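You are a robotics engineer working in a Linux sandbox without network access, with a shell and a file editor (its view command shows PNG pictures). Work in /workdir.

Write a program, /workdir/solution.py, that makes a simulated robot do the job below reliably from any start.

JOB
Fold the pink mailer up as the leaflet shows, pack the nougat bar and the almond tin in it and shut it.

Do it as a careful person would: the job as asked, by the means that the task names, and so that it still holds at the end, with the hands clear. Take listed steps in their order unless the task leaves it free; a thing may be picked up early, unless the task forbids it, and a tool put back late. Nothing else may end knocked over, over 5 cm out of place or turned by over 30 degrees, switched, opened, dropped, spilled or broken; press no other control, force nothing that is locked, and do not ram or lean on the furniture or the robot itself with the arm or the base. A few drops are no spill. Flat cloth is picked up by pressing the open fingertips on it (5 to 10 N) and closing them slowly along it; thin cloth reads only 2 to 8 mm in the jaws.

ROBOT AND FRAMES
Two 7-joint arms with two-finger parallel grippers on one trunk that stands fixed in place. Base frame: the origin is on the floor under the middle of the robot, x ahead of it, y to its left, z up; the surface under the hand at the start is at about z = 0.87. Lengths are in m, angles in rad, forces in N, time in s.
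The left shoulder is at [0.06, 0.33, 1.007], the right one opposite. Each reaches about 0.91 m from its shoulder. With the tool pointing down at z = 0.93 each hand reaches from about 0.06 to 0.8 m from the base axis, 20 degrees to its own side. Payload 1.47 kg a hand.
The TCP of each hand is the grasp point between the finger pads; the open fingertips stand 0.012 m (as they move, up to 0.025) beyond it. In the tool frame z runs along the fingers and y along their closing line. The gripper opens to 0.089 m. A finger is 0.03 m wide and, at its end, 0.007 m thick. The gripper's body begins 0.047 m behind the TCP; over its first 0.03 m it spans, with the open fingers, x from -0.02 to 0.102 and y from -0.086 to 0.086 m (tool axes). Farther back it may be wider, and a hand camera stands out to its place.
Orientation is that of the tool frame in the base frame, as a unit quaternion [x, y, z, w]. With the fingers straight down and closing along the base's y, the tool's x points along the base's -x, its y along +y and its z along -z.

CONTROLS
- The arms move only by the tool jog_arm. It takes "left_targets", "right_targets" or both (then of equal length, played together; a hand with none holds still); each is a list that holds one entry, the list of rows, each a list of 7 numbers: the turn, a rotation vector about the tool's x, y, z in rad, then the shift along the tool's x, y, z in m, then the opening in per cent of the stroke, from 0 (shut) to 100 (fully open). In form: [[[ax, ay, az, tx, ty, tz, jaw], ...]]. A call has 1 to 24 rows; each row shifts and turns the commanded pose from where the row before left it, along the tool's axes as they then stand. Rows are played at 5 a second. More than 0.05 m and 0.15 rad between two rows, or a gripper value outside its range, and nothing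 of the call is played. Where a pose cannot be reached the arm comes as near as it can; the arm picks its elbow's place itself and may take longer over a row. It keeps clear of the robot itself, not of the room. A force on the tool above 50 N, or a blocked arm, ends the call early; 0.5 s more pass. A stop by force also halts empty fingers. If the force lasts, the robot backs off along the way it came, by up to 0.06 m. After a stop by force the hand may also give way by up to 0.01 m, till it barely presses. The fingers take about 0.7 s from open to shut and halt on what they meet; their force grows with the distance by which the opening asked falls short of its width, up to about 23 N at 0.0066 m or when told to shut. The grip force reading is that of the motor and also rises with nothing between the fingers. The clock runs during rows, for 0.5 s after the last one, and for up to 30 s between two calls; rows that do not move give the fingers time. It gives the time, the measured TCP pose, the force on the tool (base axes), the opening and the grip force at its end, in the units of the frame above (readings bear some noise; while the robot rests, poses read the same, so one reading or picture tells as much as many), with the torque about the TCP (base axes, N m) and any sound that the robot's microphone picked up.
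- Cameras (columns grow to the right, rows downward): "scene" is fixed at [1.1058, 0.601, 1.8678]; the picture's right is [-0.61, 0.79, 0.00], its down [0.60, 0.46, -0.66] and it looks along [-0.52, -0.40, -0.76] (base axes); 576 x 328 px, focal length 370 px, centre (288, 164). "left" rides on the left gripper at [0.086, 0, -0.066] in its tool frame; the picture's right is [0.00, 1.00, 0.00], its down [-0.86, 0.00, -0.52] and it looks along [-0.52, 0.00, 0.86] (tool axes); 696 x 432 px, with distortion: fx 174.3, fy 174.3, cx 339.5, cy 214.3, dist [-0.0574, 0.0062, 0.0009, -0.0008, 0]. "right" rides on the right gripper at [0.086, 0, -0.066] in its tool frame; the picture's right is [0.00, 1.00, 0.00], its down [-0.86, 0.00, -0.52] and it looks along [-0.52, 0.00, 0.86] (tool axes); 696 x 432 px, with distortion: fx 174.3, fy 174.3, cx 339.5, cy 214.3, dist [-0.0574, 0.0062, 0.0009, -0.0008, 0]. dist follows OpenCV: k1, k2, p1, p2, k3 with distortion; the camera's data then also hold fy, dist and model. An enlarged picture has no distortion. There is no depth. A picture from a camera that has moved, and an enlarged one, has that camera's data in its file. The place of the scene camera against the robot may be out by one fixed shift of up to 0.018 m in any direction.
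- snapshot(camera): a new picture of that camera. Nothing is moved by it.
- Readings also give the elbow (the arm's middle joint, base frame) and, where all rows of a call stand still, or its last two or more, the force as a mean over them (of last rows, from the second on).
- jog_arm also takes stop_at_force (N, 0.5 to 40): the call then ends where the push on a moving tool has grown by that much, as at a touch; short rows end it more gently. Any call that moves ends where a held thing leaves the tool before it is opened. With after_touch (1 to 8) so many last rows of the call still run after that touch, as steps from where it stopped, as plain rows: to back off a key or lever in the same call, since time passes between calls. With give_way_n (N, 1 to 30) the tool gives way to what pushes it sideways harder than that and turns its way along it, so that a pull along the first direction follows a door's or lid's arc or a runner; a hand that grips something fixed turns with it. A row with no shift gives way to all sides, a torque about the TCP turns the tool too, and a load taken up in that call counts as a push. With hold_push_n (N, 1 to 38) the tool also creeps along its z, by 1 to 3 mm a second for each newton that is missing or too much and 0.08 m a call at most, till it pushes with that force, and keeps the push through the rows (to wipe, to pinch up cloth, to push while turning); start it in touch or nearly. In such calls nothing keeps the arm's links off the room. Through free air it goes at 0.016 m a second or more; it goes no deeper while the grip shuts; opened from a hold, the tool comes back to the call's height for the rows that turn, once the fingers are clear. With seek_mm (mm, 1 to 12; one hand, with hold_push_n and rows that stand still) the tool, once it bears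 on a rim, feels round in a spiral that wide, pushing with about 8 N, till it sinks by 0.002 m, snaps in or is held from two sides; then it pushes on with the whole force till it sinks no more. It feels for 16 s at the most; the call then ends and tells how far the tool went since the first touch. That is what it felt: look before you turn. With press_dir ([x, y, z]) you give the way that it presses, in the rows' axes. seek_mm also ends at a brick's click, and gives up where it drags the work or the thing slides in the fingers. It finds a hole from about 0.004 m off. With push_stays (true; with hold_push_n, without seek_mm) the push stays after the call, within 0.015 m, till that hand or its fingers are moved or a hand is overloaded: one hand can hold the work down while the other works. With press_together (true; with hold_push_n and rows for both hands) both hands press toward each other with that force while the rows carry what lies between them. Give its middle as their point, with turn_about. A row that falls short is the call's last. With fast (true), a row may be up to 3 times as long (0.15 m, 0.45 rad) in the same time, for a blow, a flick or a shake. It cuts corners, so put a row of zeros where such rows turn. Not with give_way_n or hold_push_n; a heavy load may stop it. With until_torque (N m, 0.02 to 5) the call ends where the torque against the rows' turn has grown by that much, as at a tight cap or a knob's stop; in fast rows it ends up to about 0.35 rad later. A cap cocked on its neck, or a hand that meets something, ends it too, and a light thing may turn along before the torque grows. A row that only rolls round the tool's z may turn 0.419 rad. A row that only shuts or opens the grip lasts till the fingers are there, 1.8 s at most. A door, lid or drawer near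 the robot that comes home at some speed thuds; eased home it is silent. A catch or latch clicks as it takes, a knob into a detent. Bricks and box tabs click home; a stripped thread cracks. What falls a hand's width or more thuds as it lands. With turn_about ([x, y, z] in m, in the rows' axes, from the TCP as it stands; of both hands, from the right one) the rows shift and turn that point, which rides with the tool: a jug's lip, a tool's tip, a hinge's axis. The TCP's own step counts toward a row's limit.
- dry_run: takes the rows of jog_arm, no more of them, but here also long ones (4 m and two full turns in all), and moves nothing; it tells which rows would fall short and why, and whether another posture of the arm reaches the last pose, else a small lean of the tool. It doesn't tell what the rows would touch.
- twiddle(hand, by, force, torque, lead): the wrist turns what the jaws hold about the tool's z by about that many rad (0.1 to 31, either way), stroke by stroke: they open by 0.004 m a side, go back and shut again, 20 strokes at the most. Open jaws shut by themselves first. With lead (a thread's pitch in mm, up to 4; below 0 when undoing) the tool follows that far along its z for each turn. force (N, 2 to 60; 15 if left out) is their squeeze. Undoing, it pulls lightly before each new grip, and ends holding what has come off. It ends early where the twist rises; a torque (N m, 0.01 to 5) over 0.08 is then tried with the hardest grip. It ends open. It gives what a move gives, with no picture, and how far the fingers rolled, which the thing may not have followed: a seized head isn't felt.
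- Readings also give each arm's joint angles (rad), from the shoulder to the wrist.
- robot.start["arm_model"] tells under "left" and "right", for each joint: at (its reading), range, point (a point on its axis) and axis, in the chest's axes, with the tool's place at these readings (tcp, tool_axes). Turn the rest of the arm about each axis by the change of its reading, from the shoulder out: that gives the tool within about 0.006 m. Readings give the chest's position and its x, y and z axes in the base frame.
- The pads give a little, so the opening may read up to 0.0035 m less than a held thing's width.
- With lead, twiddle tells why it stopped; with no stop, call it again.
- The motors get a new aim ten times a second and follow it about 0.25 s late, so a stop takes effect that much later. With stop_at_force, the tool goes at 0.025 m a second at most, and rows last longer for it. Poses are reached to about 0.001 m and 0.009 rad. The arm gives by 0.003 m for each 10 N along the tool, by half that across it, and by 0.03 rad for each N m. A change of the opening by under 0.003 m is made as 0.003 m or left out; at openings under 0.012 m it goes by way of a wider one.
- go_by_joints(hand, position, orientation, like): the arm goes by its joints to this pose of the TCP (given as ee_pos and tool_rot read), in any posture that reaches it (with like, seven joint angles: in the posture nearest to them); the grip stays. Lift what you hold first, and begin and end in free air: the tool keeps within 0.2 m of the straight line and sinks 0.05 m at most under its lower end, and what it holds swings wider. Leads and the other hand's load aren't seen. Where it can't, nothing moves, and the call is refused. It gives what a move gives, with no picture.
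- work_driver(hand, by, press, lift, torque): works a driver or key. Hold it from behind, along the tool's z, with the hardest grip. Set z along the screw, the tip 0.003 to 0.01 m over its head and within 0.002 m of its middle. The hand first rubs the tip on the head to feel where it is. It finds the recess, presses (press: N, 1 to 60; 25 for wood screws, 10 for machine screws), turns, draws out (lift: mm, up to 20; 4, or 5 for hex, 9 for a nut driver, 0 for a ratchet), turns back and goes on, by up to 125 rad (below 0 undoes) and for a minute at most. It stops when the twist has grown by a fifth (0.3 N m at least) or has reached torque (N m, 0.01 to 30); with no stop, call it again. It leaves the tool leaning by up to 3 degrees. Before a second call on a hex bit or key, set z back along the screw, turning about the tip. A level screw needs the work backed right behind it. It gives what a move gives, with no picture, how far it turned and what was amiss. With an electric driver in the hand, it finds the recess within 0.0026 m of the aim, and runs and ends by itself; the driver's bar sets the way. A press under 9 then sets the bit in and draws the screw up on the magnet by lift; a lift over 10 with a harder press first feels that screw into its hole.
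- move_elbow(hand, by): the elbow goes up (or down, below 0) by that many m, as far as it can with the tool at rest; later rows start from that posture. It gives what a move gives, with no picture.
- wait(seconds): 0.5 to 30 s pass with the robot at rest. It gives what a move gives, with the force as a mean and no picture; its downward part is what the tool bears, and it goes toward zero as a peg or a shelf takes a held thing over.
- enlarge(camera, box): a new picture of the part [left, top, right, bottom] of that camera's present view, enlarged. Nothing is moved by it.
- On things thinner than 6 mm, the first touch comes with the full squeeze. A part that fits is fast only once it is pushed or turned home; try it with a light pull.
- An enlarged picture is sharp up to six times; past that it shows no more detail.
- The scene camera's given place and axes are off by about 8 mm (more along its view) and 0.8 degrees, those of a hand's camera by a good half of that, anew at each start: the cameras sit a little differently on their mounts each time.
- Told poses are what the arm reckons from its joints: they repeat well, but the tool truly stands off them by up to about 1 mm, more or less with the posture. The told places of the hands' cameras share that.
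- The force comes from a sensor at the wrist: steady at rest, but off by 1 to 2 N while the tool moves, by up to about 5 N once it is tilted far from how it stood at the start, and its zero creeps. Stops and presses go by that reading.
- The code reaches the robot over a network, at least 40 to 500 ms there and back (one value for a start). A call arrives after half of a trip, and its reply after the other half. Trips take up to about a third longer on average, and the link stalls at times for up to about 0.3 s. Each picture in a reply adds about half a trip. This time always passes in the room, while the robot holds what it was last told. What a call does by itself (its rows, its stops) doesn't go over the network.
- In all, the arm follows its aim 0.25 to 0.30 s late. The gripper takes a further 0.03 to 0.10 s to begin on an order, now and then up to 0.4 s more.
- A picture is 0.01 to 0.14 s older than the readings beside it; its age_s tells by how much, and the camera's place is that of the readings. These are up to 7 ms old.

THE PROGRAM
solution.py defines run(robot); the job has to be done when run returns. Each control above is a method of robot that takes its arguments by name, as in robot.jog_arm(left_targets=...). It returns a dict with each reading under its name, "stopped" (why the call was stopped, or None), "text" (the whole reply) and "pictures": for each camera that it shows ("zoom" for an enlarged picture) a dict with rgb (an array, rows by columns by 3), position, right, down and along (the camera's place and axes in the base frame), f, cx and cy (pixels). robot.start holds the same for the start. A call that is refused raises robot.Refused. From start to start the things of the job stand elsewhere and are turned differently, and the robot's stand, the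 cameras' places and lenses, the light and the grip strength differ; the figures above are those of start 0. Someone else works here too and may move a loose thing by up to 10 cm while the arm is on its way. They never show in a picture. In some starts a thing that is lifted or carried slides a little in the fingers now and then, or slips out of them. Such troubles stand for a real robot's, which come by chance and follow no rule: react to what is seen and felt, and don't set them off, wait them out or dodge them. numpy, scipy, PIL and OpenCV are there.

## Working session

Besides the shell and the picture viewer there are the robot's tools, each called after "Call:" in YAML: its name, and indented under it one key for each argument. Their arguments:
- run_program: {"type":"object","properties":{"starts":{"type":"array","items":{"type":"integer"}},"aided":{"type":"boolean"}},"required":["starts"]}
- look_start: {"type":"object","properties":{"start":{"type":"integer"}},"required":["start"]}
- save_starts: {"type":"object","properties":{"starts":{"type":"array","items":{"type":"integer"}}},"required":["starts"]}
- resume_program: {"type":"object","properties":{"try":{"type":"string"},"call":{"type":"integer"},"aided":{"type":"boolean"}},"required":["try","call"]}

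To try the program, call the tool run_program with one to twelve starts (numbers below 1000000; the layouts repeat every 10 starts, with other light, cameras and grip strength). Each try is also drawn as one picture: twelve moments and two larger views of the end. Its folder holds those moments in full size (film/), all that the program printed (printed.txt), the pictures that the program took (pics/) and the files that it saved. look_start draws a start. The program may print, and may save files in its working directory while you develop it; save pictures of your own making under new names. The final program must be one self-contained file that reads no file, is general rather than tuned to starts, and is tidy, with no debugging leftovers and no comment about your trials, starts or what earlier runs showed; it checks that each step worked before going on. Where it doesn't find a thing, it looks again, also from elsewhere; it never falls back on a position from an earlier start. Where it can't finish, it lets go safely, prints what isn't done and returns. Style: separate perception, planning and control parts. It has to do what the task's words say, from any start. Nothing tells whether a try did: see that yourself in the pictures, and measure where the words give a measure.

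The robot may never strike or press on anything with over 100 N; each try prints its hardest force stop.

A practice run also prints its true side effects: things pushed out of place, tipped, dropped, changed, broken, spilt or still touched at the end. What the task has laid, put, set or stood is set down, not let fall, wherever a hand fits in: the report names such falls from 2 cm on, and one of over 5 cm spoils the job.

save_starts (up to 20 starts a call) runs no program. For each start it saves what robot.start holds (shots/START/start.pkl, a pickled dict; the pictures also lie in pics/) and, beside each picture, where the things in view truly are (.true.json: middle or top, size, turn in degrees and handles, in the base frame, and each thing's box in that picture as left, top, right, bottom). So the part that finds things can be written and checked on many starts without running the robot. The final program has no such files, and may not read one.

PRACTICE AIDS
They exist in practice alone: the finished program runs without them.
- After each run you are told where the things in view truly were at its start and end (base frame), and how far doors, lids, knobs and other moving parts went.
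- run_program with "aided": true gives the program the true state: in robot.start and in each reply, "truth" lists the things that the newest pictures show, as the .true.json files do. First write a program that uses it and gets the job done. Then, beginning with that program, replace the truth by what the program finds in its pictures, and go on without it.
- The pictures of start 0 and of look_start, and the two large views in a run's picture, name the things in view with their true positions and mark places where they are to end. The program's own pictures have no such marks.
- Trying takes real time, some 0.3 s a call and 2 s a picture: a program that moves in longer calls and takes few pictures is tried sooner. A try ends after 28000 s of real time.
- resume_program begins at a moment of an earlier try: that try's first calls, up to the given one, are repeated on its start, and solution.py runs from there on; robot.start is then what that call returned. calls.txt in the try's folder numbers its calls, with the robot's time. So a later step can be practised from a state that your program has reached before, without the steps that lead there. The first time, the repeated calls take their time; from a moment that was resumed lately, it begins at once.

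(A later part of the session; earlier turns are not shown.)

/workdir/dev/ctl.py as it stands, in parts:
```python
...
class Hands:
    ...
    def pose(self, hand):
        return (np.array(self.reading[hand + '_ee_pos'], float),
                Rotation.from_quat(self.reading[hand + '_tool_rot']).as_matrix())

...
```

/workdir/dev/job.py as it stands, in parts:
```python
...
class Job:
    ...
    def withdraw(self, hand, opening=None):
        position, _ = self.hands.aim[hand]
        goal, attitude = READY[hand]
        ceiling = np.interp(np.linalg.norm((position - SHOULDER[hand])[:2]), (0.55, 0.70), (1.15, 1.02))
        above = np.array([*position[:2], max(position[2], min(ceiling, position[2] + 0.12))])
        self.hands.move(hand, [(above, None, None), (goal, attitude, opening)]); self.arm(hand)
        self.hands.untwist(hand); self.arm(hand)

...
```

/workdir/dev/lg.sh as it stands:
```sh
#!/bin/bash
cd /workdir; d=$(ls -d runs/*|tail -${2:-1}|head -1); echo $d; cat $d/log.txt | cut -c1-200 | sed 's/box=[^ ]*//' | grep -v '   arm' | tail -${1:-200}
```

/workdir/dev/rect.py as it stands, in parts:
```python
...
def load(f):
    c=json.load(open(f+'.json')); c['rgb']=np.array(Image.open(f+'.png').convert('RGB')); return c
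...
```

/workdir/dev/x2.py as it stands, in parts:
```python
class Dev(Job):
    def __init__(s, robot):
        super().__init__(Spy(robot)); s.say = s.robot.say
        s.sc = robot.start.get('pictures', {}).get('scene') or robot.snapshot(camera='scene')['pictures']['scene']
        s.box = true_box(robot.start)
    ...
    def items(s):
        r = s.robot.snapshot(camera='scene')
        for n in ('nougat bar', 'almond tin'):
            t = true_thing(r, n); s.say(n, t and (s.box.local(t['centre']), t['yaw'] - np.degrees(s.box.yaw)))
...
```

Call:
resume_program:
  try: "036_start2"
  call: 193
  aided: true

```text
start 2: the program ran to its end; ended at 458 s after 5 calls; force stops 0; side effects: gift mailer front is still touched; gift mailer right side is still touched; gift mailer right inner is still touched; picture: runs/039_start2/film.png
truly, at the start (base frame, m): pink mailer middle [0.581, -0.102, 0.871], turned -49.0 degrees; nougat bar middle [0.625, -0.327, 0.879], turned -94.0 degrees; pink mailer inside top [0.584, -0.099, 0.873], turned -49.0 degrees; almond tin middle [0.66, 0.272, 0.88], turned 107.0 degrees; mailer leaflet middle [0.483, 0.416, 1.003], turned 91.0 degrees
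truly, at the end (base frame, m): pink mailer middle [0.533, -0.051, 0.872], turned -115.0 degrees; nougat bar middle [0.64, -0.54, 0.879], turned 160.0 degrees; pink mailer inside top [0.537, -0.053, 0.873], turned -115.0 degrees; almond tin middle [0.66, 0.272, 0.88], turned 107.0 degrees; pink mailer right wall top middle [0.498, -0.128, 0.935], turned to 80.9 degrees (shut 90.0, open 0.0); pink mailer right inner wall middle [0.499, -0.126, 0.905], turned to 99.4 degrees (shut 90.0, open 0.0); pink mailer right outer wall middle [0.496, -0.132, 0.903], turned to 90.0 degrees (shut 90.0, open 0.0); pink mailer right front ear middle [0.468, -0.115, 0.902], turned to 89.6 degrees (shut 90.0, open 0.0); pink mailer right back ear middle [0.527, -0.142, 0.902], turned to 89.6 degrees (shut 90.0, open 0.0); pink mailer left front ear middle [0.539, 0.039, 0.902], turned to 89.5 degrees (shut 90.0, open 0.0); pink mailer front wall middle [0.481, -0.028, 0.903], turned to 89.0 degrees (shut 90.0, open 0.0); pink mailer left wall top middle [0.568, 0.026, 0.934], turned to 92.5 degrees (shut 90.0, open 0.0); pink mailer left inner wall middle [0.567, 0.023, 0.903], turned to 86.9 degrees (shut 90.0, open 0.0); pink mailer left outer wall middle [0.57, 0.029, 0.903], turned to 89.6 degrees (shut 90.0, open 0.0); pink mailer left back ear middle [0.597, 0.013, 0.902], turned to 89.5 degrees (shut 90.0, open 0.0); pink mailer back wall middle [0.585, -0.075, 0.903], turned to 88.9 degrees (shut 90.0, open 0.0)
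truly, parts that move: pink mailer left inner wall turns from 90 (shut) to 0 (open) degrees: -0 at the start, -0 to 109.7 on the way, 86.9 at the end; pink mailer left wall top turns from 90 (shut) to 0 (open) degrees: -0 at the start, -0 to 98 on the way, 92.5 at the end; pink mailer left outer wall turns from 90 (shut) to 0 (open) degrees: 0 at the start, 0 to 90.4 on the way, 89.6 at the end; pink mailer left front ear turns from 90 (shut) to 0 (open) degrees: 0 at the start, -26.3 to 158.1 on the way, 89.5 at the end; pink mailer left back ear turns from 90 (shut) to 0 (open) degrees: 0 at the start, -62.5 to 151.7 on the way, 89.5 at the end; pink mailer front wall turns from 90 (shut) to 0 (open) degrees: -0 at the start, -0 to 145.9 on the way, 89 at the end; pink mailer left lid wing turns from 90 (shut) to 0 (open) degrees: 0 at the start, 0 to 3.6 on the way, 1.4 at the end; pink mailer right front ear turns from 90 (shut) to 0 (open) degrees: 0 at the start, -26.3 to 159.3 on the way, 89.6 at the end
```

```bash
cd /workdir; dev/lg.sh
```

```text
runs/039_start2
#1 look back=88 front=90 LBE=90 LFE=90 LI=87 LO=90 LT=92 RBE=89 RFE=89 RI=76 RO=89 RT=89  -0.053, 0.875],-115,1 -115.1
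#1 jam     r p=[79.9 -2.4 34.3] d=[0. 0. 0.] F=[-3.4 -0.3 -2.1] op=19.2 back=88 front=90 LBE=90 LFE=90 LI=87 LO=90 LT=92 RBE=89 RFE=89 RI=75 RO=89 RT=89 
#2 r3      r p=[84.1 -1.3 32.5] d=[-1.  -1.2  0.1] F=[-5.3 -2.7 -0.2] op=10.2 front=89 RBE=90 RFE=90 RI=109 RO=90 RT=70 
#3 back    r p=[84.2 -1.2 32.8] d=[-0.8 -1.   0.3] F=[-4.2 -2.5 -0.4] op=9.3 RT=71 
  !! #4 jog_arm heard: click, click
#4 dragged r p=[82.9  0.1 28. ] d=[0. 0. 0.] F=[ 2.2 -8.5 23.4] op=9.6 back=89 RI=99 RT=81 
```

```bash
cd /workdir
python3 - <<'E'
import json,glob,pickle,numpy as np
from PIL import Image
n=0
for f in sorted(glob.glob('runs/*/pics/*zoom.json')):
    c=json.load(open(f))
    if c['position'][2]<1.5:
        print(f,Image.open(f[:-4]+'png').size,{k:(np.round(v,3).tolist() if not isinstance(v,str) else v) for k,v in c.items()}); n+=1
        if n>2: break
for k in (0,1,11):
    s=pickle.load(open(f'shots/{k}/start.pkl','rb'))
    for h in ('left','right'):
        c=s['pictures'][h]; from scipy.spatial.transform import Rotation as R
        r=R.from_quat(s[h+'_tool_rot']).as_matrix()
        print(k,h,c['rgb'].shape,{a:c[a] for a in c if a not in('rgb','position','right','down','along')},np.round((np.array(c['position'])-s[h+'_ee_pos'])@r,4),np.round(np.array(c['along'])@r,3))
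o=Image.new('RGB',(1200,480))
for k in range(20):
    for j,name in enumerate(('nougat bar','almond tin')):
        best=None
        for f in glob.glob(f'shots/{k}/pics/*.true.json'):
            d=json.load(open(f)); d=d if isinstance(d,list) else d.get('things',d)
            for t in d:
                if t['name']==name:
                    b=t['box']; a=(b[2]-b[0])*(b[3]-b[1])
                    if best is None or a>best[0]: best=(a,f,b)
        if best:
            b=best[2]; cx,cy=(b[0]+b[2])/2,(b[1]+b[3])/2; w=max(b[2]-b[0],b[3]-b[1])*0.8
            o.paste(Image.open(best[1].replace('.true.json','.png')).convert('RGB').crop((cx-w,cy-w,cx+w,cy+w)).resize((120,120),Image.BICUBIC),((k%10)*120,(j*2+k//10)*120))
o.save('/tmp/v.png')
E
```

```text
runs/003_start0/pics/005_zoom.json (696, 434) {'position': [0.466, -0.098, 1.236], 'right': [0.003, 1.0, 0.002], 'down': [0.859, -0.004, 0.511], 'along': [0.511, -0.0, -0.859], 'f': 241.1, 'cx': 337.4, 'cy': 306.4, 'age_s': 0.022}
runs/003_start0/pics/007_zoom.json (696, 434) {'position': [0.467, -0.097, 1.236], 'right': [-0.006, 1.0, -0.004], 'down': [0.863, 0.007, 0.506], 'along': [0.506, -0.001, -0.863], 'f': 241.1, 'cx': 337.4, 'cy': 306.4, 'age_s': 0.021}
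runs/004_start0/pics/003_zoom.json (696, 434) {'position': [0.58, -0.022, 1.199], 'right': [0.282, -0.959, -0.001], 'down': [-0.959, -0.282, 0.006], 'along': [-0.006, -0.001, -1.0], 'f': 222.4, 'cx': 345.5, 'cy': 270.3, 'age_s': 0.049}
0 left (432, 696, 3) {'f': 174.3, 'cx': 339.5, 'cy': 214.3, 'fy': 174.3, 'dist': array([-0.0574,  0.0062,  0.0009, -0.0008,  0.    ]), 'model': 'radial', 'age_s': 0.053} [ 0.0862  0.0005 -0.0669] [-0.515 -0.001  0.857]
0 right (432, 696, 3) {'f': 174.3, 'cx': 339.5, 'cy': 214.3, 'fy': 174.3, 'dist': array([-0.0574,  0.0062,  0.0009, -0.0008,  0.    ]), 'model': 'radial', 'age_s': 0.036} [ 0.0849  0.0009 -0.0662] [-0.516 -0.002  0.857]
1 left (432, 696, 3) {'f': 174.3, 'cx': 339.5, 'cy': 214.3, 'fy': 174.3, 'dist': array([-0.0574,  0.0062,  0.0009, -0.0008,  0.    ]), 'model': 'radial', 'age_s': 0.029} [ 0.0864  0.0007 -0.0666] [-0.518  0.     0.855]
1 right (432, 696, 3) {'f': 174.3, 'cx': 339.5, 'cy': 214.3, 'fy': 174.3, 'dist': array([-0.0574,  0.0062,  0.0009, -0.0008,  0.    ]), 'model': 'radial', 'age_s': 0.035} [ 0.085   0.0009 -0.0659] [-0.519 -0.001  0.855]
11 left (432, 696, 3) {'f': 174.3, 'cx': 339.5, 'cy': 214.3, 'fy': 174.3, 'dist': array([-0.0574,  0.0062,  0.0009, -0.0008,  0.    ]), 'model': 'radial', 'age_s': 0.021} [ 0.0865  0.0006 -0.0665] [-0.518  0.002  0.856]
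11 right (432, 696, 3) {'f': 174.3, 'cx': 339.5, 'cy': 214.3, 'fy': 174.3, 'dist': array([-0.0574,  0.0062,  0.0009, -0.0008,  0.    ]), 'model': 'radial', 'age_s': 0.041} [ 0.0851  0.0008 -0.0661] [-0.518  0.003  0.855]Traceback (most recent call last):
  File "<stdin>", line 23, in <module>
KeyError: 'box'
```

View /tmp/v.png

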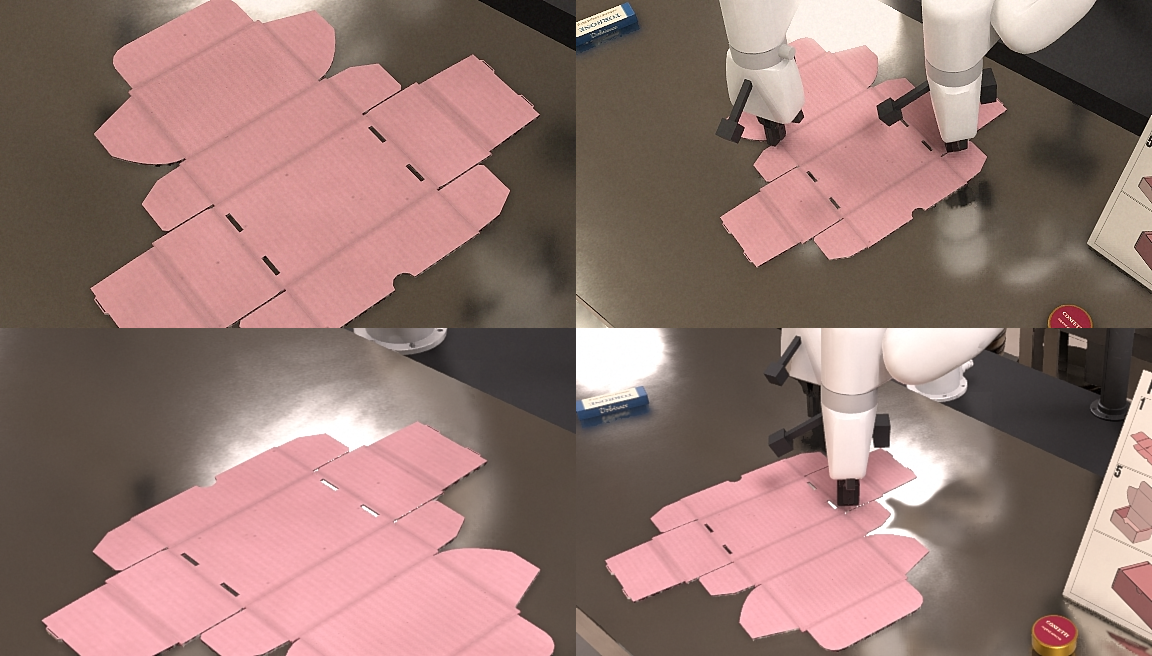

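```bash
cd /workdir; python3 - <<'E'
import json,glob,pickle,numpy as np
from PIL import Image
o=Image.new('RGB',(1000,400))
for k in range(20):
    for j,name in enumerate(('nougat bar','almond tin')):
        best=None
        for f in glob.glob(f'shots/{k}/pics/*.true.json'):
            d=json.load(open(f)); d=d if isinstance(d,list) else d.get('things',d)
            for t in d:
                if t['name']==name and 'box' in t:
                    b=t['box']; a=(b[2]-b[0])*(b[3]-b[1])
                    if best is None or a>best[0]: best=(a,f,b,t)
        if best:
            if k<10: print(k,best[3]['size'],end='; ')
            b=best[2]; cx,cy=(b[0]+b[2])/2,(b[1]+b[3])/2; w=max(b[2]-b[0],b[3]-b[1])*0.8
            o.paste(Image.open(best[1].replace('.true.json','.png')).convert('RGB').crop((cx-w,cy-w,cx+w,cy+w)).resize((100,100),Image.BICUBIC),((k%10)*100,(j*2+k//10)*100))
o.save('/tmp/v.png')
E
grep -n enlarge runs/003_start0/solution.py runs/004_start0/solution.py | head -4
```

```text
0 [0.115, 0.036, 0.019]; 0 [0.055, 0.055, 0.02]; 1 [0.115, 0.036, 0.019]; 1 [0.055, 0.055, 0.02]; 2 [0.115, 0.036, 0.019]; 2 [0.055, 0.055, 0.02]; 3 [0.115, 0.036, 0.019]; 3 [0.055, 0.055, 0.02]; 4 [0.115, 0.036, 0.019]; 4 [0.055, 0.055, 0.02]; 5 [0.115, 0.036, 0.019]; 5 [0.055, 0.055, 0.02]; 6 [0.115, 0.036, 0.019]; 6 [0.055, 0.055, 0.02]; 7 [0.115, 0.036, 0.019]; 7 [0.055, 0.055, 0.02]; 8 [0.115, 0.036, 0.019]; 8 [0.055, 0.055, 0.02]; 9 [0.115, 0.036, 0.019]; 9 [0.055, 0.055, 0.02]; runs/003_start0/solution.py:56:    r = robot.enlarge(camera='right', box=[170, 20, 520, 300]); print(r['text'], time.time() - t0)
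runs/003_start0/solution.py:58:    r = robot.enlarge(camera='right', box=[170, 20, 520, 300]); print(r['text'], time.time() - t0)
runs/003_start0/solution.py:62:        robot.enlarge(camera='scene', box=box)
runs/004_start0/solution.py:122:        robot.enlarge(camera='right', box=[130, 30, 550, 330] if pos[2] > 1.1 else [200, 110, 480, 310])
```

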